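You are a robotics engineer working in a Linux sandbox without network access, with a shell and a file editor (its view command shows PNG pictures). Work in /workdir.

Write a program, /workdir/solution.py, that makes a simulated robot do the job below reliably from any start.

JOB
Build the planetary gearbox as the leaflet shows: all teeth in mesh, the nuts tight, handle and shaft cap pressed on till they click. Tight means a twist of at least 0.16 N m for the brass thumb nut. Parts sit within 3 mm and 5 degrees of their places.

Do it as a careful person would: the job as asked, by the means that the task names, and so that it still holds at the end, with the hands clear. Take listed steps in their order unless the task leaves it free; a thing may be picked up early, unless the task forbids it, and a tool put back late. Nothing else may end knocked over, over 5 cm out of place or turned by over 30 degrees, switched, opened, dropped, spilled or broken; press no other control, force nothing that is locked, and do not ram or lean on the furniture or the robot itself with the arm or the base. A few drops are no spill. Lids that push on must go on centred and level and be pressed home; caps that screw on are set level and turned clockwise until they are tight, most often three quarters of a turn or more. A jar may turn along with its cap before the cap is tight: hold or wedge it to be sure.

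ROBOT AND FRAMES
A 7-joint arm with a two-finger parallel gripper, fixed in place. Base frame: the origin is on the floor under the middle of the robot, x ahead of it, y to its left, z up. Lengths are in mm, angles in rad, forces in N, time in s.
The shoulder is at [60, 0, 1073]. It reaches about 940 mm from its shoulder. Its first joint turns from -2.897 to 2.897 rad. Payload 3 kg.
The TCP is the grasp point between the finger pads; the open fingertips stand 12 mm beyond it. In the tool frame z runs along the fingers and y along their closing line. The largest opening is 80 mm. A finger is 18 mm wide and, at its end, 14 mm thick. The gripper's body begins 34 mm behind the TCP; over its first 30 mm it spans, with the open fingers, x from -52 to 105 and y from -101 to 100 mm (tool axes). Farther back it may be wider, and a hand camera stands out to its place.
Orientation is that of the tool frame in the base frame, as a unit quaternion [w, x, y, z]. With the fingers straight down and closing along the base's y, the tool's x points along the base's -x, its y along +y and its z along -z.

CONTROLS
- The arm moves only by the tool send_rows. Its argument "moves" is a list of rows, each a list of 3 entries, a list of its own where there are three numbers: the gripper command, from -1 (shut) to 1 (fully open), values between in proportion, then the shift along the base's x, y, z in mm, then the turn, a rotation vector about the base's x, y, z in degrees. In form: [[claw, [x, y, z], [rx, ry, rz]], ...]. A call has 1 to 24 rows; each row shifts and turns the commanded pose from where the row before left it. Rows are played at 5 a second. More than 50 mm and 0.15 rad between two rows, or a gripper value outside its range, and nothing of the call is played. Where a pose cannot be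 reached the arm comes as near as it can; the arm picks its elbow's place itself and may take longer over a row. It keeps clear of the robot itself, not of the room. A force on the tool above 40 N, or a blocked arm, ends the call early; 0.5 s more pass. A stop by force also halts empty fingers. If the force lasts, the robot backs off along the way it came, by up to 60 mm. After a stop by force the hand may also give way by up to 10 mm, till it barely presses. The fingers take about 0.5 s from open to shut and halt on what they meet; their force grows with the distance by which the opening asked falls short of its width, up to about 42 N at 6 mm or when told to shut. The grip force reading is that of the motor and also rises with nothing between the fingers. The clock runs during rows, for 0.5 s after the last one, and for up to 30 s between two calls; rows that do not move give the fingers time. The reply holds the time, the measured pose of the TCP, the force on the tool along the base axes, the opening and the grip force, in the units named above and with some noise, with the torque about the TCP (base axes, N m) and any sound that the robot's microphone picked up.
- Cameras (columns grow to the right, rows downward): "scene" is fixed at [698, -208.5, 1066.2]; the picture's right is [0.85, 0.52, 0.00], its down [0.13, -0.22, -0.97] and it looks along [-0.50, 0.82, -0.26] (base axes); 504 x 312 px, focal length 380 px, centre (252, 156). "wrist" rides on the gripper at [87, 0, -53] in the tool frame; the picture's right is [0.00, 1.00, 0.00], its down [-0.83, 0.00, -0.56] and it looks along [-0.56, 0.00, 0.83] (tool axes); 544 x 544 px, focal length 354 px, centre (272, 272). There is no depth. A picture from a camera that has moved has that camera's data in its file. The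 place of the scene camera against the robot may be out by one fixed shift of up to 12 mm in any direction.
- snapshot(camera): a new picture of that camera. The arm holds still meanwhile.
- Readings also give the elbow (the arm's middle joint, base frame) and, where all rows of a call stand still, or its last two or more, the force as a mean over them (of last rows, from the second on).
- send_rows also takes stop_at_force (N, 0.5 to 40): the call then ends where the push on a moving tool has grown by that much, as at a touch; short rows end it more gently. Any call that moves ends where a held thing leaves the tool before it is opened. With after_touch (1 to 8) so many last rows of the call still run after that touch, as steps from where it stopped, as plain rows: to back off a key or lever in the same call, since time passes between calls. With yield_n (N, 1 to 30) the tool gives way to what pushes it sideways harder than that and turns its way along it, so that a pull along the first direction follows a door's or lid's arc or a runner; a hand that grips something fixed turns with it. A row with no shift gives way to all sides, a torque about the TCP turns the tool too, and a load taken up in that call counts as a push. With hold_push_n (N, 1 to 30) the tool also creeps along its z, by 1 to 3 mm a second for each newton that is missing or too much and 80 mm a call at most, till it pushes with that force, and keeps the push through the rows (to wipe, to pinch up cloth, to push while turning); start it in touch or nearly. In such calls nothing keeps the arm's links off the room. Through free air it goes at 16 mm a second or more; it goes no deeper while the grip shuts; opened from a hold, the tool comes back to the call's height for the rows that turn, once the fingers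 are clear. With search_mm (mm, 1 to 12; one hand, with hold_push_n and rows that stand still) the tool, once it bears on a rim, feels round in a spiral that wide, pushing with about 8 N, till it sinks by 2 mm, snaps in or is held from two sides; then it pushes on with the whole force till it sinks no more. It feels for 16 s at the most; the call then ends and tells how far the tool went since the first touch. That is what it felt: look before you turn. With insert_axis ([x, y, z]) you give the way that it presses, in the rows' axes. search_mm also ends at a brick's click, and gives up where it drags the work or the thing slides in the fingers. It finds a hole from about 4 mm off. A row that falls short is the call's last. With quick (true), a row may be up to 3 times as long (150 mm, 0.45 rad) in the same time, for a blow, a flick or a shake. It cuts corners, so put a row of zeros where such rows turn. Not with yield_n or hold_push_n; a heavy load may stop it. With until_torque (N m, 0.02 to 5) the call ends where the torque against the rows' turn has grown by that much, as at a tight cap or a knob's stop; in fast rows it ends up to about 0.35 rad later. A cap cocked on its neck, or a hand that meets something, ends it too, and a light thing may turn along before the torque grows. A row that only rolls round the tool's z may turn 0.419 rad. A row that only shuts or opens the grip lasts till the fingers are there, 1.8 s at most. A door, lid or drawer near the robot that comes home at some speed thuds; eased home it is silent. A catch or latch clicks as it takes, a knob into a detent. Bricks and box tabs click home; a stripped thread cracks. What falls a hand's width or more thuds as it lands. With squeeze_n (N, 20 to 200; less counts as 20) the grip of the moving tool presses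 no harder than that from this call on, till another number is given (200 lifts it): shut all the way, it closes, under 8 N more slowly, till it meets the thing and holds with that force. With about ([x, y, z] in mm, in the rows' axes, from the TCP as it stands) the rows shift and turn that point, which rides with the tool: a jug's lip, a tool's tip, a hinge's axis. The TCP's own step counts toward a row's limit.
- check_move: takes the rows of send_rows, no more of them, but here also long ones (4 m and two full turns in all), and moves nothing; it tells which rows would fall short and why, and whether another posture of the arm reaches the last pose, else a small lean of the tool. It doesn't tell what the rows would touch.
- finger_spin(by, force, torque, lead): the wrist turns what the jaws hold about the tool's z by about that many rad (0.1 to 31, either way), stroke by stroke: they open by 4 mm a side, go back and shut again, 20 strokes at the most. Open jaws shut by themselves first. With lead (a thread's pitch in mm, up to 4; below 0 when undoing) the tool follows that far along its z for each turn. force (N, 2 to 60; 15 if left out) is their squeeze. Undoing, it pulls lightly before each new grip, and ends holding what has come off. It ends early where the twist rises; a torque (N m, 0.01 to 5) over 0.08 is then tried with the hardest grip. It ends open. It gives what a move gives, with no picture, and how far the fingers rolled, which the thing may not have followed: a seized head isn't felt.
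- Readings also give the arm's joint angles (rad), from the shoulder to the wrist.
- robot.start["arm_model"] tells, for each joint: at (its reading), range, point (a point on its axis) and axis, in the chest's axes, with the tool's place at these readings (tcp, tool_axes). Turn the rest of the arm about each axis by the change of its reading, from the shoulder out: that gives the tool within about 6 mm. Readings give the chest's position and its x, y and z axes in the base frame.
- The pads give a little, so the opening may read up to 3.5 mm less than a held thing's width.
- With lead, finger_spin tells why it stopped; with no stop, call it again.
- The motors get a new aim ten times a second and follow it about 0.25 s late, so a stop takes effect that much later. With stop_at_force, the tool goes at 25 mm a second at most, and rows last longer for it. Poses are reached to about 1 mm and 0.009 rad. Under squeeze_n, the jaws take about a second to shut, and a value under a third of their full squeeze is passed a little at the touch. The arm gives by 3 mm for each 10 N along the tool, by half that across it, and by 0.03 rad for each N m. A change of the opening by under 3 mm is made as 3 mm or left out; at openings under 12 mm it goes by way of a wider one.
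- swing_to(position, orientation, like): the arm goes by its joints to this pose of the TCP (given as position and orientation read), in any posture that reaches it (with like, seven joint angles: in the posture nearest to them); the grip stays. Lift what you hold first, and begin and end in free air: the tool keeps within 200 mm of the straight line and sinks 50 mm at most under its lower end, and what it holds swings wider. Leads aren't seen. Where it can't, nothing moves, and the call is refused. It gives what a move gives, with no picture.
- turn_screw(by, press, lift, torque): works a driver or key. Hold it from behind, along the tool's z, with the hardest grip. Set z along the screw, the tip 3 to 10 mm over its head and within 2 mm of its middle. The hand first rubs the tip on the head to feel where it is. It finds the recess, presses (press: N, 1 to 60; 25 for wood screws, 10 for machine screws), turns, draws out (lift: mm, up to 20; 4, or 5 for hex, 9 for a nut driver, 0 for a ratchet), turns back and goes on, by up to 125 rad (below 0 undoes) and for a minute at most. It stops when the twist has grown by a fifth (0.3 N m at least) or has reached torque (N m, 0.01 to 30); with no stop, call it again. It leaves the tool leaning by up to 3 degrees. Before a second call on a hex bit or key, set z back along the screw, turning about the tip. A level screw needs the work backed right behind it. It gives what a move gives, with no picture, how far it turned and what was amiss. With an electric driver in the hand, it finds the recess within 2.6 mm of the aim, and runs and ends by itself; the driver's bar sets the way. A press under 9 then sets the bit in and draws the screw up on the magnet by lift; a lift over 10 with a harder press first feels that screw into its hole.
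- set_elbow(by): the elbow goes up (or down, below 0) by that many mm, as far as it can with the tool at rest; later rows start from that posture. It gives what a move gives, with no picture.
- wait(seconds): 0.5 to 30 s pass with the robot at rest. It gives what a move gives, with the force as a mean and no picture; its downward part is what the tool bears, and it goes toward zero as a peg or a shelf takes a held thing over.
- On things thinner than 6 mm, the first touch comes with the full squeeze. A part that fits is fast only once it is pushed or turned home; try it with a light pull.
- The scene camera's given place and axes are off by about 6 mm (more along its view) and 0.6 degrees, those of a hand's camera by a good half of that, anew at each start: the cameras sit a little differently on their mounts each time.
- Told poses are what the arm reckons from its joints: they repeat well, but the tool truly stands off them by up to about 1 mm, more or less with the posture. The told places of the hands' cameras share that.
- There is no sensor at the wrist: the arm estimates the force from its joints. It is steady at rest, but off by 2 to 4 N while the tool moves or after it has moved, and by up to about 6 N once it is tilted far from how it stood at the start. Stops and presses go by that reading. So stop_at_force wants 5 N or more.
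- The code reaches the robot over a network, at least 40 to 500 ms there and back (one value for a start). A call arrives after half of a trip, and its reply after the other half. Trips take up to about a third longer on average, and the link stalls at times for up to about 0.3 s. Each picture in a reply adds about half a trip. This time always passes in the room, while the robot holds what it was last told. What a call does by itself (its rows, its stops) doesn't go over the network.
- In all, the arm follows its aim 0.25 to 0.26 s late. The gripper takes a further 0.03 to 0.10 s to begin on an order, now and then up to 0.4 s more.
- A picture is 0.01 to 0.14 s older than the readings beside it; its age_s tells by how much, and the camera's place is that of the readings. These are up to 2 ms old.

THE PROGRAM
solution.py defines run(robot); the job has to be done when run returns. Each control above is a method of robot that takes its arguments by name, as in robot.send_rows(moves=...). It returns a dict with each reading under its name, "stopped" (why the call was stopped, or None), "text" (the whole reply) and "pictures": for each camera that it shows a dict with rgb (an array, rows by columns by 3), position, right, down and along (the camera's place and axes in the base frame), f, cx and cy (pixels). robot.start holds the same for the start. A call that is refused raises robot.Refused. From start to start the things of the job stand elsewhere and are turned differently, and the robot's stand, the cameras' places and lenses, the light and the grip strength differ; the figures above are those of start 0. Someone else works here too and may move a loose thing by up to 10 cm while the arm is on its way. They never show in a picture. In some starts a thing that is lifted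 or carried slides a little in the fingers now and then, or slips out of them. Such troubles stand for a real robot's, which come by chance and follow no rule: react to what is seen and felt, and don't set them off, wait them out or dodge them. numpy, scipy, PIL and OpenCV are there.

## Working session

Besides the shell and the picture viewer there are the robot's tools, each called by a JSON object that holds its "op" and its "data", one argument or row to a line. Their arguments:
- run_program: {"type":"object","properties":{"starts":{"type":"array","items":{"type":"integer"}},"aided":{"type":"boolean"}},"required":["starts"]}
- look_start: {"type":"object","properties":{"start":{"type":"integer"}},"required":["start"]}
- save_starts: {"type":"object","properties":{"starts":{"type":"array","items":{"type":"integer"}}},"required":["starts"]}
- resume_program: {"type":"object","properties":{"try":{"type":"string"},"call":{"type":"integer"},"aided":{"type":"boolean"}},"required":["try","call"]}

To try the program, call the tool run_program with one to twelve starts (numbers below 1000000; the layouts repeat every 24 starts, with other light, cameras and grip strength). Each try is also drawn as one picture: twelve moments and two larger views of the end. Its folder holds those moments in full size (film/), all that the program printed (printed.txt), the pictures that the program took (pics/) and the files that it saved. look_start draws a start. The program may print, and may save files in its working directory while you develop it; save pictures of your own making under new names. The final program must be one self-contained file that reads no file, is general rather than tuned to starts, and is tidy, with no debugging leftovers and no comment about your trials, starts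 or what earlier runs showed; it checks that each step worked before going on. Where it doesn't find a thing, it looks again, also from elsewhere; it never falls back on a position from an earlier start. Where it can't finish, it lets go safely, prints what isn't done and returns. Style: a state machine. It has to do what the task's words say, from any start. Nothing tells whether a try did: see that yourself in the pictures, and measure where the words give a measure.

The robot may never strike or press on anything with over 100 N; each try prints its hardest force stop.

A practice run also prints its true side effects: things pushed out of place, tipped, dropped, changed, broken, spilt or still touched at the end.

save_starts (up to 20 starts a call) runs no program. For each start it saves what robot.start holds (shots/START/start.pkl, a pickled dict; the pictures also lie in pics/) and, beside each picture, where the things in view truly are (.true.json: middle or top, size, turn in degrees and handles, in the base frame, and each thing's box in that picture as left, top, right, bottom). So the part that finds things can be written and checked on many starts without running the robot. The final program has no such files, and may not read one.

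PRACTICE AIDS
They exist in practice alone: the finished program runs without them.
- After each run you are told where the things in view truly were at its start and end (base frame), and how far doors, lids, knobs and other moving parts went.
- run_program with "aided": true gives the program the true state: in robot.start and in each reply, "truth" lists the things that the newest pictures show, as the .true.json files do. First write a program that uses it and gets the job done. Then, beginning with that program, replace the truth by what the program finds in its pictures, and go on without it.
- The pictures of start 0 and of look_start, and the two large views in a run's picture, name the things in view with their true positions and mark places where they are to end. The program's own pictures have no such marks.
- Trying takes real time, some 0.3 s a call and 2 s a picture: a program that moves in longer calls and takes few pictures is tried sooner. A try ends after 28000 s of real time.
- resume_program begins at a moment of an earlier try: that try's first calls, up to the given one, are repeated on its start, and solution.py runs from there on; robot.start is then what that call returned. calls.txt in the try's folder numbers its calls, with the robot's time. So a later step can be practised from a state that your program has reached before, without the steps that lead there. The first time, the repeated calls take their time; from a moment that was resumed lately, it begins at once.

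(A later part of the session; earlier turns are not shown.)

```bash
cd /workdir; python dev/lg.py 022_start6 468 700 | cut -c1-210
```

```text
===== choose nut 784.0 call 468
REAL 1798678849.29 91.08
PLAN nut ((2.4), array([431.79, 24.45, 764.42, -16.65, 0.19, -0.01]))
PLAN nut ((2.1), array([445.61, 42.47, 763.99, -1.61, 0.06, -0.17]))
PLAN nut ((2.2), array([415.65, 31.55, 764.71, 8.3 , 0.25, -0.08]))
===== approach nut 784.0 call 468
VIEW 106
RESIGHT [ 0.11 -0.24 -0.44 -0.05 0.13 0. ] 0.77 [0.69]
VIEW 107
DOWN [-0.22 -0.11 -0.06 -0.24 0.36 0. ] 0.75 [388.49 300.82 748.43]
===== take nut 797.8 call 475
===== carry nut 800.4 call 477
===== align nut 803.4 call 478
VIEW 108
BOX True [ 0.1 -0.06 0.17 -0. -0. 0.29 0. 0. 0. ] [0.84 0. 0.27 0.11 0. 0. 0.71] angle 62.3 tip [0. 0. 0.]
HELD [-0.39 -0.02 -0.03 -0.16 0.23 -0. ] 0.92
OFFSET [ 1.62 -3.42 32.78 -0.45 0.44 -80.4 ] drop 0.0
===== align nut 809.1 call 482
VIEW 109
BOX True [-0. -0.02 0.4 -0. 0. -0. 0. 0. 0. ] [0.67 0. 0.35 0.33 0.19 0. 0.49] angle 62.3 tip [0. 0. 0.]
HELD [-0.37 -0.06 0.02 -0.04 0.48 -0. ] 0.69
OFFSET [-0.12 0.44 17.61 -0.13 -0.18 0.21] drop 0.0
AIMED [ 0.18 -0.16 11.61 0.3 0.26 -0.3 ]
===== lower nut 813.5 call 487
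===== spin nut 815.2 call 488
===== tighten nut 875.2 call 504
REAL 1798679148.18
finger_spin {'by': 25, 'force': 15, 'torque': 0.25, 'lead': 1.0} t907.9 p[417.4, 531.2, 816.7] F[-3.1, 0.8, 1.2] T[-0.24, -0.27, -0.17] gap35.6 q7 -0.60 mean force: [-3.28, 0.76, 1.25] | fingers rolled: 3.73 | 
REAL 1798679292.52
wait {'seconds': 0.6} t909.2 p[417.5, 531.2, 816.7] F[-3.1, 0.7, 1.3] T[-0.25, -0.27, -0.18] gap35.6 q7 -0.60 mean force: [-3.11, 0.79, 1.22]
wait {'seconds': 0.6} t911.6 p[417.5, 531.2, 816.7] F[-2.6, 1.5, 1.3] T[-0.35, -0.12, -0.28] gap22.5 q7 -0.60 mean force: [-3.06, 0.81, 1.63]
wait {'seconds': 0.6} t919.2 p[417.4, 531.4, 816.7] F[0.0, -0.5, -0.9] T[-0.13, 0.12, -0.05] gap33.7 q7 -0.44 mean force: [-0.04, -0.48, -0.9]
===== retreat nut 919.2 call 514
===== check nut 921.9 call 516
VIEW 110
BOX True [-0.13 -0.02 0.43 -0.01 -0.01 -0.2 0. 0. 0. ] [0.77 0. 0.42 0.05 0. 0. 0.68] angle 62.3 tip [0. 0. 0.]
ON SEAT [ 0.27 -0.21 0.02 -1.2 0.24 0. ] 0.74
===== choose nut 921.9 call 517
REAL 1798679355.84 94.63
===== sight_hexagon crank 921.9 call 517
VIEW 111
VIEW 112
BOX True [-0.05 -0.21 0.24 -0. -0.02 -0.07 0. 0. 0. ] [0.74 0. 0.42 0.46 0.25 0.27 0.67 0.8 ] angle 62.3 tip [0. 0. 0.]
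HEXAGON [ -0.19 0.08 -0.13 -0.01 -0. -29.71] 0.52
===== choose crank 927.9 call 521
REAL 1798679360.79 95.66
PLAN crank ((1.4), array([515.69, 20.58, 761.28, -65.62, -0.14, 0.14]))
===== approach crank 927.9 call 521
VIEW 113
RESIGHT [-0.19 0.64 0.61 0.25 0.17 0.1 ] 0.78 [0.68]
VIEW 114
DOWN [-0.01 0.59 0.23 -0.2 -0.02 0.01] 0.67 [542.77 181.78 748.01]
===== take crank 938.3 call 527
===== carry crank 941.0 call 529
{} t942.6 p[532.0, 224.5, 793.1] F[-2.8, 0.8, 0.9] gap0.0 q7 0.95 stopped in row 4: the held thing left the tool; the commanded pose is now the measured one
DROPPED
===== search crank 942.6 call 530
SETBACK it cannot be found
VIEW 115
VIEW 116
VIEW 117
 seen crank [540. 186.5 759.89] 0.78 (array([541.98, 185.86, 747.51]), 0, np.True_)
DETECT crank [(array([541.98, 185.86, 747.51]), 0)]
===== choose crank 950.6 call 536
REAL 1798679377.60 97.00
PLAN crank ((1.5), array([516.65, 21.09, 761.01, -65.79, -0.19, 0.31]))
===== approach crank 950.6 call 536
VIEW 118
RESIGHT [-0.6 0.53 0.77 0.45 0.04 0.13] 0.77 [0.68]
VIEW 119
DOWN [-0.53 0.57 0.84 0.37 0.07 0.13] 0.69 [541.46 186.43 748.35]
===== take crank 960.2 call 542
===== carry crank 962.8 call 544
===== align crank 967.4 call 545
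VIEW 120
BOX True [-0.07 0.07 0.22 0. -0. -0.03 0. 0. 0. ] [0.72 0. 0.39 0. 0.22 0.05 0.7 0.76] angle 62.3 tip [0. 0. 0.]
HELD [ 0.14 -0.11 0.03 -0.17 0.16 0.18] 0.66
OFFSET [-0.15 -0.04 30.62 0.27 0.34 -0.41] drop 0.0
AIMED [-0.05 -0.04 16.02 0.08 -0.28 -0.25]
===== lower crank 969.9 call 548
===== release crank 973.4 call 550
===== retreat crank 974.5 call 551
===== check crank 977.1 call 553
VIEW 121
BOX True [-0.09 0.16 0.31 0. -0. -0.01 0. 0. 0. ] [0.71 0. 0.45 0.35 0.22 0.08 0.7 0.77] angle 62.3 tip [0. 0. 0.]
ON SEAT [-0.35 -0.53 0.9 -0.29 0.68 -0.19] 0.76
===== choose cap 977.1 call 554
REAL 1798679414.94 98.48
PLAN cap ((0.2), array([507.02, 30.21, 763.86, -2.1 , -0.1 , 0.28]))
===== tell_ends cap 977.1 call 554
VIEW 122
RESIGHT [ 0.67 0.63 -1.21 0.03 -0.03 0. ] 0.60 [0.58]
ENDS {1: -0.04}
===== choose cap 981.5 call 556
REAL 1798679419.00 99.80
PLAN cap ((0.2), array([507.91, 30.23, 762.65, -2.12, -0.09, 0.24]))
===== approach cap 981.5 call 556
VIEW 123
RESIGHT [-0.12 -0.3 0.27 0.22 -0.12 -0. ] 0.68 [0.48]
VIEW 124
DOWN [-0.2 -0.07 0.02 0.27 -0.2 -0. ] 0.56 [498.6 255.59 747.67]
===== take cap 994.5 call 563
===== carry cap 997.1 call 565
===== align cap 1000.4 call 566
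VIEW 125
BOX True [ 0.12 -0.14 0.2 -0.01 0. 0. -0. 0. 0. -0.08] [0.79 0. 0.43 0.17 0.07 0.36 0.68 0.75 0.65] angle 62.3 tip [0. 0. 0.]
HELD [-0.24 -0.04 0.29 0.09 1.13 -0. ] 0.62
OFFSET [ 0.17 0.8 18.51 -0.64 0.94 -79.72] drop 0.0
===== align cap 1004.5 call 568
VIEW 126
BOX True [-0.12 -0.03 0.29 -0.02 0. -0.04 0. 0. 0. 0.16] [0.72 0. 0.42 0.16 0.33 0.28 0.67 0.75 0.55] angle 62.3 tip [0. 0. 0.]
HELD [-0.2 -0.08 0.16 0.05 0.95 0. ] 0.55
SLID 0.7 [ 2.72 -0.39 -1.83 1.4 7.01 0.12] 0.52
OFFSET [ 0.48 -0.91 18.55 0.16 0.14 -0.12] drop 0.0
AIMED [ 0.58 -0.71 11.45 0.16 0.14 -0.12]
===== start cap 1009.5 call 573
{'hold_push_n': 9, } t1012.7 p[364.8, 479.1, 834.0] F[-2.1, -3.2, 6.0] gap16.6 q7 0.09 
{'hold_push_n': 4, } t1015.0 p[364.5, 478.5, 833.9] F[-1.7, -1.9, 3.6] gap16.6 q7 0.10 
VIEW 127
BOX True [ 0.17 0.21 0.19 0.02 -0.01 -0.01 -0. 0. 0. -0.29] [0.72 0. 0.39 0. 0.22 0.03 0.72 0.81 0.58] angle 62.3 tip [0. 0. 0.]
HELD [-0.17 -0.06 0.27 -0.04 1.16 0. ] 0.46
SLID 0.7 [ 2.69 0.17 -1.43 0.11 8.45 0.01] 0.40
SLID 8.4 [ 4.34 0.35 -2.55 0.04 9.13 0. ] 0.44
STARTED [0.32 2.23 0.87]
===== press cap 1019.0 call 579
VIEW 128
BOX True [ 0.08 -0.18 -0.08 -0.01 0.02 0.01 0. 0. 0. 0.29] [0.79 0. 0.5 0.12 0.17 0. 0.69 0. 0.59] angle 62.3 tip [0. 0. 0.]
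ON SEAT [-0.28 -0.08 2.2 0.1 0.57 -0. ] 0.53
{'hold_push_n': 23, } t1027.5 p[365.6, 478.6, 842.2] F[-2.9, -0.4, 23.6] gap0.0 q7 0.14 | heard: snap
PRESSED 2.09 False
{'hold_push_n': 30, } t1030.6 p[365.5, 478.5, 842.2] F[-0.1, 0.6, 30.4] gap0.0 q7 0.15 
PRESSED 2.09 False
{'hold_push_n': 30, } t1033.7 p[365.5, 478.5, 842.2] F[-0.1, 0.5, 30.4] gap0.0 q7 0.15 
PRESSED 2.09 False
{'hold_push_n': 4, } t1036.0 p[365.3, 477.7, 842.7] F[0.1, 0.9, 5.5] gap0.0 q7 0.13 
===== retreat cap 1037.3 call 589
===== check cap 1040.3 call 591
VIEW 129
BOX True [-0.34 0.03 0.17 0. -0. 0.05 -0. 0. 0. -0.17] [0.77 0. 0.5 0.16 0.06 0. 0.72 0.76 0.72] angle 62.3 tip [0. 0. 0.]
ON SEAT [-0.01 0.03 0.63 -4.23 1.83 0. ] 0.63
SETBACK it does not go home
===== choose cap 1040.3 call 592
REAL 1798679593.76 104.50
===== press cap 1040.3 call 592
VIEW 130
BOX True [ 0.14 0.02 -0.11 -0.01 0.01 -0.05 0. 0. 0. 0.11] [0.79 0. 0.47 0.14 0.13 0. 0.72 0. 0.61] angle 62.3 tip [0. 0. 0.]
ON SEAT [ 0.11 0.34 0.62 -0.17 0.6 -0. ] 0.54
{'hold_push_n': 23, } t1049.7 p[364.9, 478.7, 842.3] F[-4.7, -3.2, 23.7] gap0.0 q7 0.17 
PRESSED 2.21 False
{'hold_push_n': 30, } t1052.8 p[364.7, 478.6, 842.3] F[-2.1, -2.5, 30.3] gap0.0 q7 0.18 
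PRESSED 2.21 False
{'hold_push_n': 30, } t1055.9 p[364.7, 478.6, 842.3] F[-2.0, -2.5, 30.3] gap0.0 q7 0.18 
PRESSED 2.21 False
{'hold_push_n': 4, } t1058.2 p[364.1, 476.8, 842.5] F[0.0, -2.6, 5.6] gap0.0 q7 0.15 
===== retreat cap 1059.5 call 602
===== check cap 1062.4 call 604
VIEW 131
BOX True [ 0.02 -0.08 0.17 -0. -0.01 0.06 -0. 0. 0. -0.09] [0.8 0. 0.53 0.17 0.07 0. 0.74 0.78 0.74] angle 62.3 tip [0. 0. 0.]
ON SEAT [ 0.13 -0.01 0.49 -4.86 1.83 0. ] 0.66
SETBACK it does not go home
===== choose cap 1062.4 call 605
REAL 1798679688.78 105.46
===== press cap 1062.4 call 605
VIEW 132
BOX True [ 0.14 0.07 0.1 -0.01 0.01 -0.02 0. 0. 0. 0.11] [0.79 0. 0.46 0.14 0.13 0. 0.72 0. 0.6 ] angle 62.3 tip [0. 0. 0.]
ON SEAT [ 0.02 0.04 0.95 0.11 -0.32 0. ] 0.54
{'hold_push_n': 23, } t1071.7 p[364.6, 478.3, 842.3] F[-3.8, -2.1, 23.4] gap0.0 q7 0.17 
PRESSED 2.01 False
{'hold_push_n': 30, } t1074.8 p[364.5, 478.3, 842.3] F[-2.8, -1.7, 29.1] gap0.0 q7 0.17 
PRESSED 2.01 False
{'hold_push_n': 30, } t1077.9 p[364.6, 478.3, 842.3] F[-2.8, -1.7, 29.1] gap0.0 q7 0.17 
PRESSED 2.01 False
{'hold_push_n': 4, } t1080.2 p[364.2, 477.9, 842.6] F[0.5, -0.6, 3.9] gap0.0 q7 0.17 
===== retreat cap 1081.5 call 615
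===== check cap 1084.4 call 617
VIEW 133
BOX True [-0.17 0.17 0.01 -0. -0.01 0.01 -0. 0. 0. -0.24] [0.77 0. 0.53 0.23 0.08 0. 0.75 0.79 0.72] angle 62.3 tip [0. 0. 0.]
ON SEAT [ 0.14 0.09 0.55 -0.86 0.22 0. ] 0.59
===== choose handle 1084.4 call 618
REAL 1798679790.53 106.40
PLAN handle ((0.5), array([451.87, 18.55, 770.11, -16.2 , -0.08, 0.27]))
===== tell_ends handle 1084.4 call 618
VIEW 134
RESIGHT [-0.35 -0.05 0.74 0.12 -0.37 0. ] 0.57 [0.56]
ENDS {1: -0.11}
===== choose handle 1088.9 call 620
REAL 1798679794.33 106.94
PLAN handle ((0.4), array([451.38, 18.55, 770.85, -16.21, -0.08, -0.12]))
===== approach handle 1088.9 call 620
VIEW 135
RESIGHT [ 0.35 -1.09 0.03 -0.07 0.24 -0. ] 0.70 [0.49]
VIEW 136
DOWN [ 0.42 0.21 -1.6 -0.47 0.36 -0. ] 0.56 [488.39 143.82 748.25]
===== take handle 1100.9 call 627
===== carry handle 1103.5 call 629
===== align handle 1107.7 call 630
VIEW 137
BOX True [ 0.2 -0.23 -0.14 -0. -0.02 0.01 -0. 0. 0. -0.12] [0.74 0. 0.42 0.09 0. 0.37 0.69 0.7 0.61 0.29] angle 62.3 tip [0. 0. 0.]
HELD [ 0.97 -0.01 1.56 -0.13 0.53 0. ] 0.45
SLID 0.7 [ 1.42 0.01 1.08 -0.3 -1.04 0. ] 0.48
SLID 8.4 [ 5.44 -0.19 -5.09 -0.51 -21.02 0.09] 0.43
OFFSET [ -0.87 -0.94 17.73 -0.33 1.38 -79.77] drop 0.0
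===== align handle 1112.2 call 632
VIEW 138
BOX True [-0.1 0.09 0.14 -0.01 -0. -0.04 0. 0. 0. 0.3 ] [0.68 0. 0.39 0.31 0.12 0.3 0.68 0.7 0.61 0.39] angle 62.3 tip [0. 0. 0.]
HELD [ 0.19 0.35 1. -0.36 3.13 0. ] 0.22
SLID 0.7 [ 1.32 0.09 1.68 -0.17 2.8 -0.01] 0.53
OFFSET [ 0.57 -0.56 18.41 -2.23 1.15 0.03] drop 0.0
AIMED [ 0.57 -0.06 15.01 -0.32 0.13 0.03]
===== start handle 1117.1 call 637
{'hold_push_n': 9, } t1120.1 p[388.0, 512.1, 836.6] F[-0.4, 1.2, 3.3] gap16.2 q7 0.09 
{'hold_push_n': 4, } t1122.4 p[388.0, 512.2, 836.5] F[-1.0, 1.0, 3.8] gap16.2 q7 0.09 
VIEW 139
BOX False [-0.21 -0.45 0.71 -0.01 0. -0.08 0. 0. 0. 0.57] [0.24 0. 0.48 0.21 0. 0. 0.55 0. 0.59 0.34] angle 62.3 tip [0. 0. 0.]
BOX True [-0.21 -0.09 0.36 0. 0.01 1.95 -0. 0. 0. -1.59] [0.54 0. 0.4 0.27 0. 0. 0.68 0. 0.48 0.36] angle 62.3 tip [0. 0. 0.]
HELD [-0.03 0.2 0.08 -0.77 0.36 0. ] 0.42
SLID 0.7 [-1.25 0.26 0.74 -1.22 0.06 0.05] 0.45
SLID 8.4 [-0.36 0.26 0.27 -1.23 0.37 0.05] 0.42
STARTED [0.86 0.52 1. ]
===== press handle 1127.9 call 643
VIEW 140
BOX True [ 0.07 -0.06 0.16 0. 0. 0.04 -0. 0. 0. -0.4 ] [0.81 0. 0.37 0.25 0.01 0. 0.7 0.66 0.57 0.47] angle 62.3 tip [0. 0. 0.]
ON SEAT [-0.26 0.08 1.17 -1.38 1.3 0. ] 0.57
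{'hold_push_n': 23, } t1136.3 p[388.5, 513.3, 848.6] F[-1.7, 0.9, 22.7] gap0.0 q7 0.12 | heard: snap
PRESSED -0.64 False
{'hold_push_n': 30, } t1139.4 p[388.7, 513.4, 848.5] F[-3.2, 2.4, 28.7] gap0.0 q7 0.10 
PRESSED -0.74 False
{'hold_push_n': 30, } t1142.5 p[388.5, 513.6, 848.4] F[-2.4, 2.2, 29.4] gap0.0 q7 0.13 
PRESSED -0.84 False
{'hold_push_n': 4, } t1144.9 p[388.7, 511.9, 848.6] F[-0.7, -0.1, 4.9] gap0.0 q7 0.08 
===== retreat handle 1146.4 call 653
===== check handle 1149.2 call 655
VIEW 141
BOX True [-0.19 0.27 0.06 -0. -0.01 -0.02 0. 0. 0. 0.38] [0.81 0. 0.42 0.17 0. 0. 0.73 0.76 0.59 0.44] angle 62.3 tip [0. 0. 0.]
ON SEAT [-0.31 0.03 -0.35 -0.86 0.49 0. ] 0.61
SETBACK it does not go home
===== choose handle 1149.2 call 656
REAL 1798680069.06 113.17
===== press handle 1149.2 call 656
VIEW 142
BOX True [ 0.3 -0.11 0.14 -0. -0.01 0.02 -0. 0. 0. -0.02] [0.8 0. 0.37 0.14 0. 0. 0.71 0.68 0.52 0.45] angle 62.3 tip [0. 0. 0.]
ON SEAT [-0.34 0.12 -0.13 -0.93 1.03 0. ] 0.61
{'hold_push_n': 23, } t1158.7 p[388.1, 513.3, 848.9] F[-2.5, -1.1, 22.2] gap0.0 q7 0.16 
PRESSED -0.32 False
{'hold_push_n': 30, } t1161.8 p[388.1, 514.3, 848.5] F[-1.5, -1.2, 33.3] gap0.0 q7 0.17 
PRESSED -0.72 False
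{'hold_push_n': 30, } t1164.9 p[388.1, 514.7, 848.4] F[-2.3, 1.1, 27.3] gap0.0 q7 0.18 
PRESSED -0.82 False
{'hold_push_n': 4, } t1167.2 p[388.0, 513.4, 848.5] F[-1.0, 1.1, 5.1] gap0.0 q7 0.16 
===== retreat handle 1168.7 call 666
===== check handle 1171.7 call 668
VIEW 143
BOX True [-0.04 -0.09 0.07 -0. -0.01 -0.02 -0. 0. 0. -0.14] [0.8 0. 0.41 0.08 0. 0. 0.75 0.74 0.6 0.51] angle 62.3 tip [0. 0. 0.]
ON SEAT [-0.58 -0.29 -0.11 -1.38 1.24 0. ] 0.58
===== choose False 1171.7 call 669
REAL 1798680211.26 114.15
===== inspect False 1171.7 call 669
VIEW 144
VIEW 145
BOX True [ 0.07 -0.11 0.1 -0.02 -0.02 0.03 0. 0. 0. 0.05] [0.77 0. 0.48 0.1 0.21 0.17 0.75 0.74 0.58 0.43] angle 62.3 tip [0. 0. 0.]
INSPECT bridge [-0.11 0.2 -0.15 -0.08 0.16 0.14] 0.78
INSPECT nut [ 0.3 0.24 -0.18 -0.42 0.4 -0. ] 0.80
INSPECT crank [-0.52 -0.54 -0.2 -0.06 -0.11 -0.04] 0.70
INSPECT cap [ 0.13 -0.1 1.49 -3.05 1.48 -0. ] 0.56
INSPECT handle [-0.46 -0.51 0.43 -0.04 0.33 -0. ] 0.65
===== withdraw False 1178.3 call 673
===== report False 1180.6 call 674
```

View /workdir/runs/022_start6/film.png

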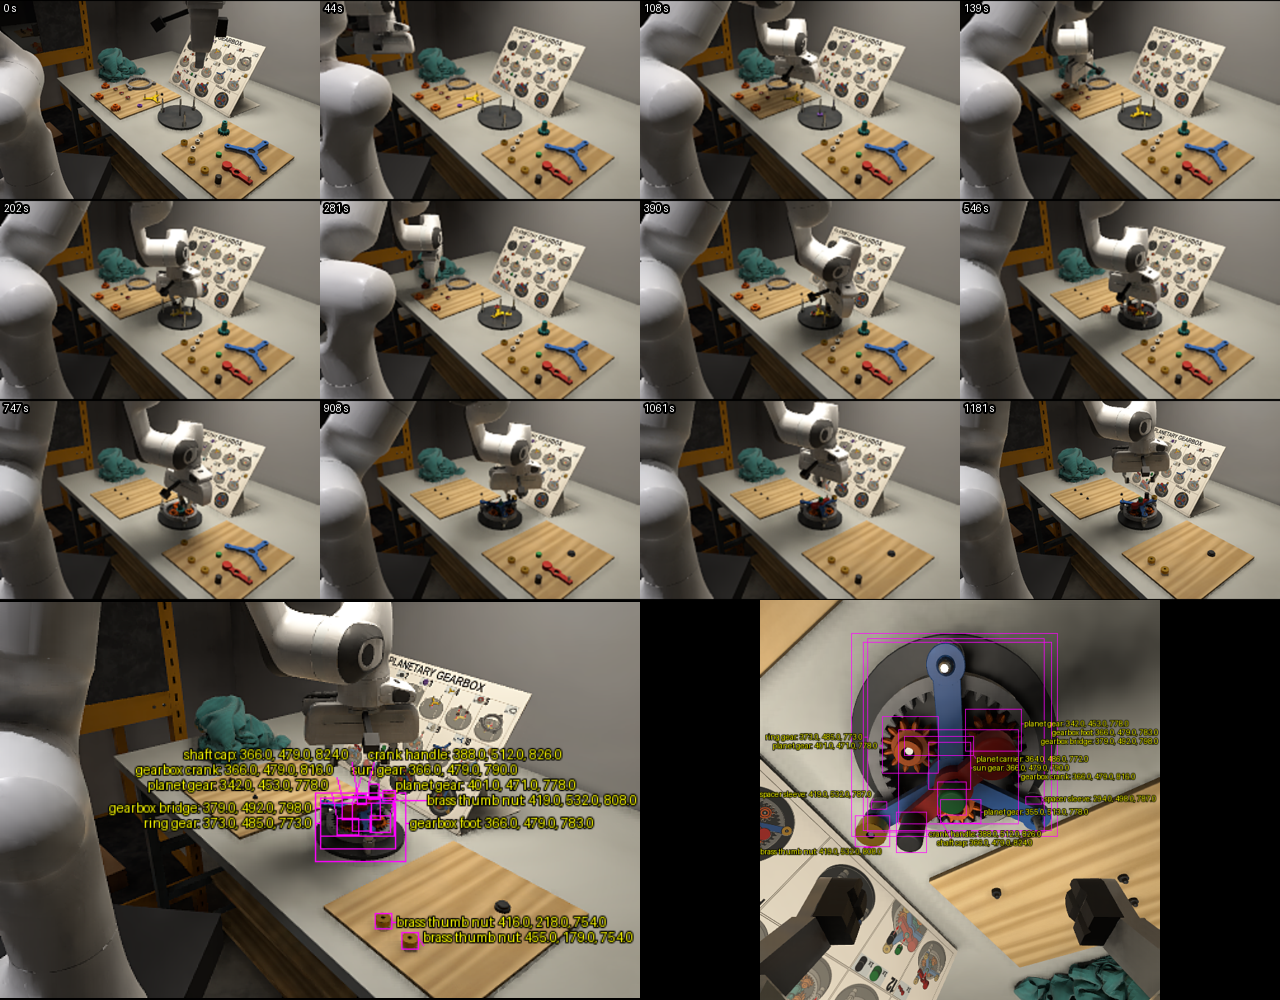

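```bash
cd /workdir; for k in 6 2; do grep -n -A22 "===== tighten" runs/022_start$k/log.txt | grep -v miss | cut -c1-330; done; grep -h -o "heard.*" runs/02*/log.txt | sort | uniq -c; grep -A40 "===== spin" runs/022_start6/log.txt | grep -v miss | cut -c1-200 | head -18
```

```text
1365:===== tighten nut 875.2 call 504
1366-REAL 1798679148.1871343
1367-finger_spin {'by': 25, 'force': 15, 'torque': 0.25, 'lead': 1.0} t907.9 p[417.4, 531.2, 816.7] F[-3.1, 0.8, 1.2] T[-0.24, -0.27, -0.17] gap35.6 q7 -0.60 mean force: [-3.28, 0.76, 1.25] | fingers rolled: 3.735 | strokes: 5 | stopped: the twist at the wrist rose to the torque asked for
1368-REAL 1798679292.5298615
1369-wait {'seconds': 0.6} t909.2 p[417.5, 531.2, 816.7] F[-3.1, 0.7, 1.3] T[-0.25, -0.27, -0.18] gap35.6 q7 -0.60 mean force: [-3.11, 0.79, 1.22]
1370-send_rows {} t910.3 p[417.5, 531.2, 816.7] F[-3.7, -0.2, 2.3] T[-0.2, -0.23, -0.06] gap22.5 q7 -0.60 mean force: [-3.07, 0.79, 1.4]
1372-wait {'seconds': 0.6} t911.6 p[417.5, 531.2, 816.7] F[-2.6, 1.5, 1.3] T[-0.35, -0.12, -0.28] gap22.5 q7 -0.60 mean force: [-3.06, 0.81, 1.63]
1373-send_rows {} t912.9 p[417.4, 531.3, 816.7] F[-2.2, 0.1, 0.1] T[0.0, -0.29, 0.2] gap22.5 q7 -0.56 mean force: [-2.36, -0.28, 0.57]
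1375-send_rows {} t914.2 p[417.4, 531.3, 816.7] F[-3.1, -1.0, -0.4] T[0.15, -0.24, 0.39] gap22.5 q7 -0.53 mean force: [-2.72, -0.71, -0.78]
1377-send_rows {} t915.5 p[417.4, 531.4, 816.7] F[-1.2, 1.0, -2.0] T[0.04, 0.04, 0.23] gap22.7 q7 -0.49 mean force: [-1.34, 0.15, -1.73]
1379-send_rows {} t916.8 p[417.4, 531.4, 816.7] F[-0.8, -1.0, -0.2] T[-0.2, -0.04, 0.41] gap22.7 q7 -0.45 mean force: [-0.38, -0.67, -0.36]
1381-send_rows {} t917.9 p[417.4, 531.3, 816.6] F[0.0, -0.5, -0.9] T[-0.13, 0.12, -0.05] gap33.7 q7 -0.44 mean force: [-0.16, -0.56, -0.77]
1383-wait {'seconds': 0.6} t919.2 p[417.4, 531.4, 816.7] F[0.0, -0.5, -0.9] T[-0.13, 0.12, -0.05] gap33.7 q7 -0.44 mean force: [-0.04, -0.48, -0.9]
1384-===== retreat nut 919.2 call 514
1385-send_rows {} t920.8 p[417.7, 530.6, 851.6] F[-2.4, -1.1, -0.7] T[-0.07, -0.13, -0.19] gap33.7 q7 -0.46 
1387-send_rows {} t921.9 p[417.4, 531.0, 851.6] F[-2.3, -1.0, -0.6] T[-0.08, -0.12, -0.19] gap79.4 q7 -0.46 mean force: [-2.28, -1.02, -0.63]
1185:===== tighten nut 782.7 call 434
1186-REAL 1798679009.3963766
1187-finger_spin {'by': 25, 'force': 15, 'torque': 0.25, 'lead': 1.0} t855.0 p[627.8, 312.3, 817.4] F[1.1, -0.9, -0.3] T[0.09, 0.39, -0.04] gap36.5 q7 2.08 mean force: [1.14, -0.87, -0.24] | fingers rolled: 19.199 | strokes: 8
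1188-finger_spin {'by': 25, 'force': 15, 'torque': 0.25, 'lead': 1.0} t889.6 p[627.4, 312.8, 817.5] F[0.3, -0.9, 1.5] T[0.17, 0.11, -0.1] gap36.8 q7 0.17 mean force: [0.26, -0.88, 1.54] | fingers rolled: 4.102 | strokes: 4 | stopped: the twist at the wrist rose to the torque asked for
1189-REAL 1798679463.7772014
1190-wait {'seconds': 0.6} t891.0 p[627.4, 312.8, 817.5] F[0.2, -0.9, 1.5] T[0.16, 0.11, -0.1] gap36.8 q7 0.17 mean force: [0.24, -0.93, 1.55]
1191-send_rows {} t892.1 p[627.4, 312.8, 817.5] F[0.0, -1.0, 1.6] T[0.08, 0.1, 0.0] gap22.7 q7 0.17 mean force: [0.22, -0.91, 1.58]
1193-wait {'seconds': 0.6} t893.5 p[627.4, 312.8, 817.5] F[0.3, -1.0, 1.5] T[0.26, 0.15, -0.04] gap22.7 q7 0.16 mean force: [0.21, -0.91, 1.6]
1194-send_rows {} t894.9 p[627.3, 312.8, 817.5] F[0.7, -0.8, -0.2] T[0.23, 0.2, 0.02] gap23.0 q7 0.20 mean force: [0.63, -0.77, -0.02]
1196-send_rows {} t896.2 p[627.3, 312.8, 817.5] F[0.3, 0.1, -0.3] T[0.08, 0.25, 0.04] gap23.0 q7 0.23 mean force: [0.38, 0.1, -0.25]
1198-send_rows {} t897.6 p[627.3, 312.8, 817.5] F[0.9, 0.1, -0.4] T[0.26, 0.33, -0.03] gap23.0 q7 0.27 mean force: [0.78, 0.14, -0.37]
1200-send_rows {} t898.9 p[627.3, 312.8, 817.5] F[0.5, 0.3, -1.2] T[-0.09, 0.16, -0.02] gap23.0 q7 0.31 mean force: [0.45, 0.27, -1.07]
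1202-send_rows {} t899.9 p[627.3, 312.8, 817.5] F[0.6, 0.1, -1.2] T[-0.01, 0.19, -0.12] gap34.2 q7 0.32 mean force: [0.59, 0.09, -1.22]
1204-wait {'seconds': 0.6} t901.4 p[627.3, 312.8, 817.5] F[0.6, 0.1, -1.2] T[-0.01, 0.2, -0.13] gap34.2 q7 0.32 mean force: [0.63, 0.06, -1.25]
1205-===== retreat nut 901.4 call 445
1206-send_rows {} t903.0 p[627.4, 312.5, 852.5] F[1.1, -0.5, 0.5] T[-0.01, 0.16, -0.11] gap34.2 q7 0.31 
      1 heard: pop
      4 heard: snap
===== spin nut 815.2 call 488
send_rows {} t818.1 p[416.8, 532.2, 822.9] F[-3.4, 2.3, 2.1] T[-0.04, -0.08, 0.07] gap22.9 q7 1.85 
send_rows {} t822.1 p[418.1, 531.1, 821.8] F[0.0, 0.6, 0.2] T[-0.09, -0.03, 0.11] gap33.8 q7 -2.88 
send_rows {} t825.8 p[417.8, 531.0, 820.7] F[-4.4, 2.0, 1.2] T[-0.13, -0.36, 0.01] gap22.9 q7 1.85 
send_rows {} t829.9 p[418.0, 531.3, 822.0] F[-2.6, -1.0, 0.1] T[0.03, -0.33, -0.02] gap33.8 q7 -2.89 
send_rows {} t833.6 p[417.9, 531.1, 820.3] F[-1.0, 2.9, 0.7] T[-0.19, -0.18, 0.03] gap22.9 q7 1.86 
send_rows {} t837.5 p[417.7, 531.2, 821.2] F[-2.4, 0.7, 0.1] T[-0.17, -0.29, 0.05] gap33.8 q7 -2.87 
send_rows {} t841.2 p[417.9, 531.0, 818.8] F[-3.3, 0.9, 0.6] T[-0.24, -0.14, 0.1] gap22.9 q7 1.85 
send_rows {} t845.1 p[418.2, 530.4, 819.8] F[-1.7, -1.1, -0.7] T[-0.03, -0.19, -0.06] gap33.8 q7 -2.88 
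send_rows {} t849.2 p[417.9, 530.7, 818.4] F[-2.7, 1.1, 0.4] T[-0.07, -0.17, -0.11] gap22.9 q7 1.86 
send_rows {} t853.1 p[418.1, 530.3, 819.7] F[-2.9, 1.8, 0.1] T[-0.25, -0.24, -0.16] gap33.8 q7 -2.88 
send_rows {} t857.8 p[417.9, 531.0, 817.1] F[-2.9, 1.9, -3.4] T[-0.25, -0.29, -0.17] gap22.9 q7 1.85 
send_rows {} t861.8 p[418.2, 531.4, 819.5] F[-0.6, -0.6, 1.9] T[-0.05, -0.13, -0.18] gap33.8 q7 -2.88 
send_rows {} t865.5 p[418.0, 531.2, 817.8] F[-4.5, 2.8, 0.7] T[-0.24, -0.27, -0.14] gap22.9 q7 1.86 
send_rows {} t869.4 p[418.1, 531.2, 818.8] F[-2.7, -0.1, 0.5] T[-0.09, -0.26, -0.12] gap33.8 q7 -2.88 
send_rows {} t872.5 p[417.6, 531.8, 817.6] F[-2.5, 3.7, -0.7] T[-0.05, -0.23, 0.08] gap23.0 q7 -0.06 
send_rows {} t875.2 p[418.0, 531.5, 817.4] F[-1.0, 0.6, 1.6] T[-0.14, -0.18, -0.07] gap33.8 q7 -1.00 
===== tighten nut 875.2 call 504
```

```bash
cd /workdir; python dev/lg.py 022_start2 448 600 | cut -c1-200
```

```text
===== choose nut 904.4 call 448
REAL 1798679526.71 68.34
===== sight_hexagon crank 904.4 call 448
VIEW 99
VIEW 100
BOX True [ 0.18 0. 0.15 0.01 -0. -0.2 0. 0. 0. ] [0.74 0. 0.49 0.26 0.06 0.2 0.74 0.74] angle 59.4 tip [0. 0. 0.]
HEXAGON [ 0.5 0.03 0.05 0.1 0. -33.83] 0.50
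===== choose crank 911.9 call 452
REAL 1798679532.89 69.40
PLAN crank ((1.8), array([520.62, -7.98, 762.39, -58.38, 0.2 , 0.08]))
===== approach crank 911.9 call 452
VIEW 101
RESIGHT [-0.51 0.41 0.21 -0.1 0.06 -0.11] 0.76 [0.68]
VIEW 102
DOWN [-0.3 0.34 -0.01 -0.31 0.14 -0.1 ] 0.66 [575.17 -72.02 748.88]
===== take crank 922.6 call 458
===== carry crank 925.4 call 460
===== align crank 930.5 call 461
VIEW 103
BOX True [-0.39 0.24 -0.01 0.02 0.01 0.02 0. 0. 0. ] [0.8 0. 0.38 0.4 0.02 0.24 0.72 0.71] angle 59.4 tip [0. 0. 0.]
HELD [ 0.31 0.03 -0.02 -0.42 0.24 -0.47] 0.65
OFFSET [-0.14 -0.34 30.29 -0.02 0.27 0.31] drop 0.0
AIMED [ 0.16 -0.34 18.69 -0.02 0.27 0.2 ]
===== lower crank 932.3 call 463
===== release crank 936.2 call 465
===== retreat crank 937.8 call 466
===== check crank 940.7 call 468
VIEW 104
BOX True [ 0.29 -0.14 -0.16 0. -0. 0.05 0. 0. 0. ] [0.83 0. 0.4 0.4 0.02 0.21 0.72 0.59] angle 59.4 tip [0. 0. 0.]
ON SEAT [-0.04 -0.1 1.17 -0.44 0.52 -0.37] 0.75
===== choose cap 940.7 call 469
REAL 1798679595.10 70.93
PLAN cap ((1.1), array([440.75, -5.7 , 763.62, 48.92, 0.14, -0.07]))
===== tell_ends cap 940.7 call 469
VIEW 105
RESIGHT [-0.67 -0.28 0.38 -0.16 0.14 0. ] 0.61 [0.57]
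ENDS {1: 0.00}
===== choose cap 945.9 call 471
REAL 1798679599.35 72.00
PLAN cap ((1.0), array([440.14, -5.73, 764. , 48.96, -0.03, 0.05]))
===== approach cap 945.9 call 471
VIEW 106
RESIGHT [ 0.46 0.12 -0.92 0.07 -0.05 -0. ] 0.81 [0.51]
VIEW 107
DOWN [ 0.37 0.18 -0.78 0.07 -0.02 -0. ] 0.71 [498.19 -43.91 748.22]
===== take cap 957.9 call 478
===== carry cap 960.7 call 480
===== align cap 964.7 call 481
VIEW 108
BOX True [ 0. -0.28 -0.15 0.02 0.02 -0.15 -0. 0. 0. -0.28] [0.73 0. 0.44 0. 0.05 0.29 0.76 0.77 0.37] angle 59.4 tip [0. 0. 0.]
HELD [-0.04 -0. 0.39 0.04 0.49 -0. ] 0.60
OFFSET [ 0.1 -0.85 17.17 -0.81 -0.23 79.9 ] drop 0.0
===== align cap 969.0 call 483
VIEW 109
BOX True [-0.11 0.15 -0.21 0.02 0.01 0.07 -0. 0. 0. -0.14] [0.72 0. 0.42 0.23 0.04 0.17 0.65 0.59 0.36] angle 59.4 tip [0. 0. 0.]
HELD [-0.04 -0.19 0.28 0.25 -0. 0. ] 0.49
SLID 0.7 [ 0.23 -0.24 0.16 1.26 1.36 0.06] 0.51
SLID 8.4 [ 2.15 -0.36 -1.15 1.74 4.87 0.08] 0.52
OFFSET [ 0.31 -1.15 18.34 -0.26 -0.69 0.1 ] drop 0.0
AIMED [ 0.61 -0.55 10.64 0.3 0.01 -0.35]
===== start cap 974.5 call 488
{'hold_push_n': 9, } t977.6 p[657.1, 245.2, 833.0] F[0.6, -1.8, 9.0] gap17.0 q7 0.05 
{'hold_push_n': 4, } t980.0 p[656.2, 244.6, 833.5] F[2.9, 0.3, 3.6] gap17.0 q7 0.05 
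VIEW 110
BOX True [-0.08 0.44 0.16 -0.01 -0.01 0.11 0. 0. 0. 0.14] [0.71 0. 0.37 0.38 0. 0. 0.54 0.66 0.37] angle 59.4 tip [0. 0. 0.]
HELD [-0.07 -0.1 0.42 0.02 -0.08 -0. ] 0.46
SLID 0.7 [ 1.24 -0. -0.41 0.03 3.05 0. ] 0.44
SLID 8.4 [ 4.4 -0.33 -6.72 0.62 -44.38 -0.23] 0.36
STARTED [0.66 2.04 0.15]
===== press cap 983.8 call 494
VIEW 111
BOX True [ 0.29 -0.42 -0.11 -0. -0. -0.05 0. 0. 0. 0.22] [0.78 0. 0.52 0.3 0. 0.21 0.68 0.75 0.47] angle 59.4 tip [0. 0. 0.]
ON SEAT [ 0.2 0.33 2.15 0.55 -0.45 -0. ] 0.62
{'hold_push_n': 23, } t992.9 p[656.3, 244.9, 842.7] F[-1.3, -0.2, 22.5] gap0.0 q7 0.06 | heard: snap
PRESSED 2.01 False
{'hold_push_n': 30, } t996.1 p[656.2, 244.9, 842.7] F[-0.1, -0.2, 29.2] gap0.0 q7 0.06 
PRESSED 2.01 False
{'hold_push_n': 30, } t999.2 p[656.2, 244.9, 842.7] F[-0.8, -0.5, 30.9] gap0.0 q7 0.06 
PRESSED 2.01 False
{'hold_push_n': 4, } t1001.6 p[655.5, 244.6, 842.9] F[0.7, 0.5, 5.1] gap0.0 q7 0.06 
===== retreat cap 1002.9 call 504
===== check cap 1005.9 call 506
VIEW 112
BOX True [-0.23 0.08 0.02 -0.01 -0. 0. 0. 0. 0. 0.07] [0.81 0. 0.52 0.21 0. 0.13 0.72 0.77 0.56] angle 59.4 tip [0. 0. 0.]
ON SEAT [-0.17 -0.07 1.12 -0.51 0.07 -0. ] 0.62
SETBACK it does not go home
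===== choose cap 1005.9 call 507
REAL 1798679768.74 76.71
===== press cap 1005.9 call 507
VIEW 113
BOX True [ 0.08 0.13 0.1 -0. 0. 0.02 -0. 0. 0. -0.13] [0.78 0. 0.49 0.3 0. 0.2 0.69 0.78 0.52] angle 59.4 tip [0. 0. 0.]
ON SEAT [ 0.1 -0. 0.83 -0.13 -1.06 -0. ] 0.62
{'hold_push_n': 23, } t1015.6 p[656.4, 244.7, 842.8] F[-0.2, -1.0, 23.0] gap0.0 q7 0.06 
PRESSED 1.90 False
{'hold_push_n': 30, } t1018.8 p[656.4, 244.7, 842.7] F[0.5, -1.4, 29.5] gap0.0 q7 0.06 
PRESSED 1.80 False
{'hold_push_n': 30, } t1021.9 p[656.4, 244.7, 842.7] F[0.5, -1.3, 29.5] gap0.0 q7 0.06 
PRESSED 1.80 False
{'hold_push_n': 4, } t1024.3 p[655.5, 244.2, 842.9] F[1.5, 0.2, 4.0] gap0.0 q7 0.06 
===== retreat cap 1025.7 call 517
===== check cap 1028.6 call 519
VIEW 114
BOX True [ 0.11 -0.14 0.01 -0. -0. -0.01 0. 0. 0. 0.17] [0.78 0. 0.51 0.22 0. 0.12 0.74 0.77 0.56] angle 59.4 tip [0. 0. 0.]
ON SEAT [-0.14 0.12 1.05 0.21 -0.23 -0. ] 0.64
===== choose handle 1028.6 call 520
REAL 1798679872.71 77.77
PLAN handle ((112.2), array([442.09, -10.8 , 764.88, -46.77, -16.76, -15.75]))
===== tell_ends handle 1028.6 call 520
VIEW 115
RESIGHT [ 3.04 2.48 -0.11 -0.44 0.48 -0.66] 0.61 [0.53]
VIEW 116
RESIGHT [ 0.39 -1.16 1.11 -0.94 -0.85 0.35] 0.60 [0.57]
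ENDS {1: -0.03, -1: 0.95}
===== choose handle 1043.2 call 525
REAL 1798679884.75 80.96
PLAN handle ((113.6), array([445.27, -10.55, 765.36, -47.34, -16.91, -15.59]))
===== approach handle 1043.2 call 525
VIEW 117
RESIGHT [-0.39 0.36 -0.96 0.8 1.71 -1.36] 0.61 [0.67]
VIEW 118
DOWN [-0.16 0.54 -1.11 1.24 3.04 -0.09] 0.51 [504.62 -92.4 757.49]
===== take handle 1058.5 call 532
===== carry handle 1061.2 call 534
===== set_down handle 1061.2 call 534
SETBACK it cannot be held in a way that fits
===== choose handle 1070.3 call 538
REAL 1798679912.28 84.14
PLAN handle ((0.0), array([568.56, -5.61, 769.5 , 0.08, 0. , -0. ]))
===== approach handle 1070.3 call 538
VIEW 119
RESIGHT [ 2.69 -0.81 1.7 0.05 -0.03 0. ] 0.70 [0.49]
VIEW 120
DOWN [ 3.01 0.33 0.38 -0.04 0.17 -0. ] 0.56 [628.76 -55.31 748.88]
===== take handle 1082.8 call 545
===== carry handle 1085.5 call 547
===== align handle 1090.7 call 548
VIEW 121
BOX True [ 0.12 -0.22 0.02 -0.01 0.03 -0.04 -0. 0. 0. -0.03] [0.69 0. 0.52 0.3 0. 0. 0.8 0.71 0.4 0.4 ] angle 59.4 tip [0. 0. 0.]
HELD [ 0.17 0.1 0.29 -0.11 0.33 0. ] 0.48
SLID 0.7 [ 0.14 0.11 0.36 -0.26 0.68 0. ] 0.48
SLID 8.4 [ 4.45 0.07 -6.25 0.29 -20.21 -0.05] 0.41
OFFSET [-1.67 -0.04 18.3 0.44 0.61 79.88] drop 0.0
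===== align handle 1095.4 call 550
VIEW 122
BOX True [-0.05 0.14 -0.13 0.01 0.01 -0.02 0. 0. 0. 0.16] [0.77 0. 0.45 0.36 0. 0.26 0.7 0.69 0.43 0.44] angle 59.4 tip [0. 0. 0.]
HELD [ 0.16 0.02 0.55 -0.03 2.53 0. ] 0.51
SLID 0.7 [0.11 0.02 0.67 0.04 3.09 0. ] 0.52
SLID 8.4 [0.26 0.02 0.58 0.02 3.19 0. ] 0.52
OFFSET [-0.36 -0.35 19.32 -0.73 2.28 0.32] drop 0.0
AIMED [-0.06 0.85 15.52 0.06 0.1 0.34]
===== start handle 1101.0 call 555
{'hold_push_n': 9, } t1104.4 p[683.9, 274.7, 833.9] F[1.5, 2.1, 6.2] gap16.3 q7 0.10 
{'hold_push_n': 4, } t1106.7 p[683.8, 274.9, 833.8] F[0.5, 1.9, 4.5] gap16.3 q7 0.10 
VIEW 123
BOX False [-0.19 0.08 0.4 -0.03 -0.01 0.22 0. 0. 0. 1.7 ] [0.61 0. 0.49 0.21 0. 0.3 0.55 0.56 0.26 0.41] angle 59.4 tip [0. 0. 0.]
BOX False [-0.19 0.07 0.41 -0.03 -0.01 0.22 -0. 0. 0. -1.27] [0.62 0. 0.49 0.21 0. 0.3 0.55 0.56 0.26 0.4 ] angle 59.4 tip [0. 0. 0.]
HELD [ 0.03 0.14 0.92 -0.28 5.73 0. ] 0.33
SLID 0.7 [ 2.5 0.08 -0.24 -0.27 7.95 -0.02] 0.45
SLID 8.4 [ 3.06 0.04 -0.55 -0.17 8.13 -0.01] 0.46
STARTED [ 1.22 -1.41 5.51]
===== press handle 1112.6 call 561
VIEW 124
BOX False [-0.1 0.14 -0.2 0. -0.01 0.05 -0. 0. 0. -2.09] [0.85 0. 0.44 0. 0. 0.28 0.73 0.72 0.2 0.48] angle 59.4 tip [0. 0. 0.]
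BOX True [-0.16 0.2 -0.24 -0.02 -0.02 -0. 0. 0. 0. 2.32] [0.85 0. 0.45 0. 0. 0.28 0.72 0.72 0.4 0.47] angle 59.4 tip [0. 0. 0.]
ON SEAT [-1.17 0.6 2.65 -0.54 -0.91 -0. ] 0.52
{'hold_push_n': 23, } t1123.2 p[692.6, 273.2, 844.7] F[-0.5, 1.0, 23.5] gap0.0 q7 0.08 | heard: snap
PRESSED -4.81 False
{'hold_push_n': 30, } t1126.3 p[695.9, 275.8, 840.5] F[3.6, 1.4, 27.2] gap0.0 q7 0.09 | heard: pop
PRESSED -9.01 False
{'hold_push_n': 30, } t1129.6 p[697.2, 276.6, 838.5] F[2.4, 1.1, 29.6] gap0.0 q7 0.09 
PRESSED -11.01 False
{'hold_push_n': 4, } t1131.9 p[695.9, 275.8, 839.3] F[2.2, 0.6, 4.1] gap0.0 q7 0.09 
===== retreat handle 1133.5 call 571
===== check handle 1136.4 call 573
VIEW 125
BOX False [-0.06 -0.03 -0.06 0. -0.01 -0.07 0. 0. 0. 2.12] [0.82 0. 0.35 0. 0. 0. 0.68 0.77 0.26 0.26] angle 59.4 tip [0. 0. 0.]
BOX False [-0.08 -0.04 -0.06 0. -0.01 -0.09 -0. 0. 0. -0.68] [0.81 0. 0.36 0. 0. 0. 0.69 0.77 0.26 0.23] angle 59.4 tip [0. 0. 0.]
ON SEAT [-0.05 -0.02 -2.17 -2.51 -0.95 0. ] 0.13
VIEW 126
BOX False [-0.04 -0.1 -0.08 0.02 -0.02 -0.12 0. 0. 0. 1.88] [0.81 0. 0.36 0.19 0. 0.03 0.69 0.74 0.21 0.19] angle 59.4 tip [0. 0. 0.]
BOX False [-0.04 -0.11 -0.07 0.02 -0.02 -0.12 0. 0. 0. 0.3 ] [0.81 0. 0.36 0.19 0. 0.03 0.68 0.74 0.18 0.19] angle 59.4 tip [0. 0. 0.]
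ON SEAT [ 0.29 -0.12 -4.62 -2.43 3.28 -0. ] 0.19
===== search handle 1141.0 call 576
SETBACK it cannot be found
VIEW 127
VIEW 128
VIEW 129
BOX False [-0.22 0. 0.18 -0. -0.01 -0.08 0. 0. 0. 1.79] [0.69 0. 0.53 0.29 0.21 0.41 0.68 0.72 0.19 0.23] angle 59.4 tip [0. 0. 0.]
BOX False [-0.22 0. 0.17 -0. -0.01 -0.08 0. 0. 0. 0.78] [0.7 0. 0.52 0.29 0.21 0.41 0.66 0.71 0.16 0.23] angle 59.4 tip [0. 0. 0.]
BOX False [-0.22 0. 0.18 -0. -0.01 -0.08 0. 0. 0. 1.79] [0.69 0. 0.53 0.29 0.21 0.41 0.68 0.72 0.19 0.23] angle 59.4 tip [0. 0. 0.]
BOX False [-0.22 0. 0.17 -0. -0.01 -0.08 0. 0. 0. 0.78] [0.7 0. 0.52 0.29 0.21 0.41 0.66 0.71 0.16 0.23] angle 59.4 tip [0. 0. 0.]
 seen handle [694.31 275.82 820.5 ] 0.56 (array([685.55, 270.61, 806.23]), 32, np.False_)
 seen handle [606.31 305.82 820.5 ] 0.23 (array([604.75, 303.6 , 811.65]), 0, np.True_)
 seen handle [622.31 281.82 796.5 ] 0.25 (array([615.14, 273.8 , 787.11]), 90, np.True_)
 seen handle [620.31 315.82 748.5 ] 0.72 (array([612.66, 320.37, 749.08]), 98, np.True_)
DETECT handle [(array([612.66, 320.37, 749.08]), 98)]
===== choose handle 1155.8 call 582
REAL 1798680237.54 110.15
PLAN handle None
===== withdraw handle 1155.8 call 582
===== report handle 1171.5 call 583
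```

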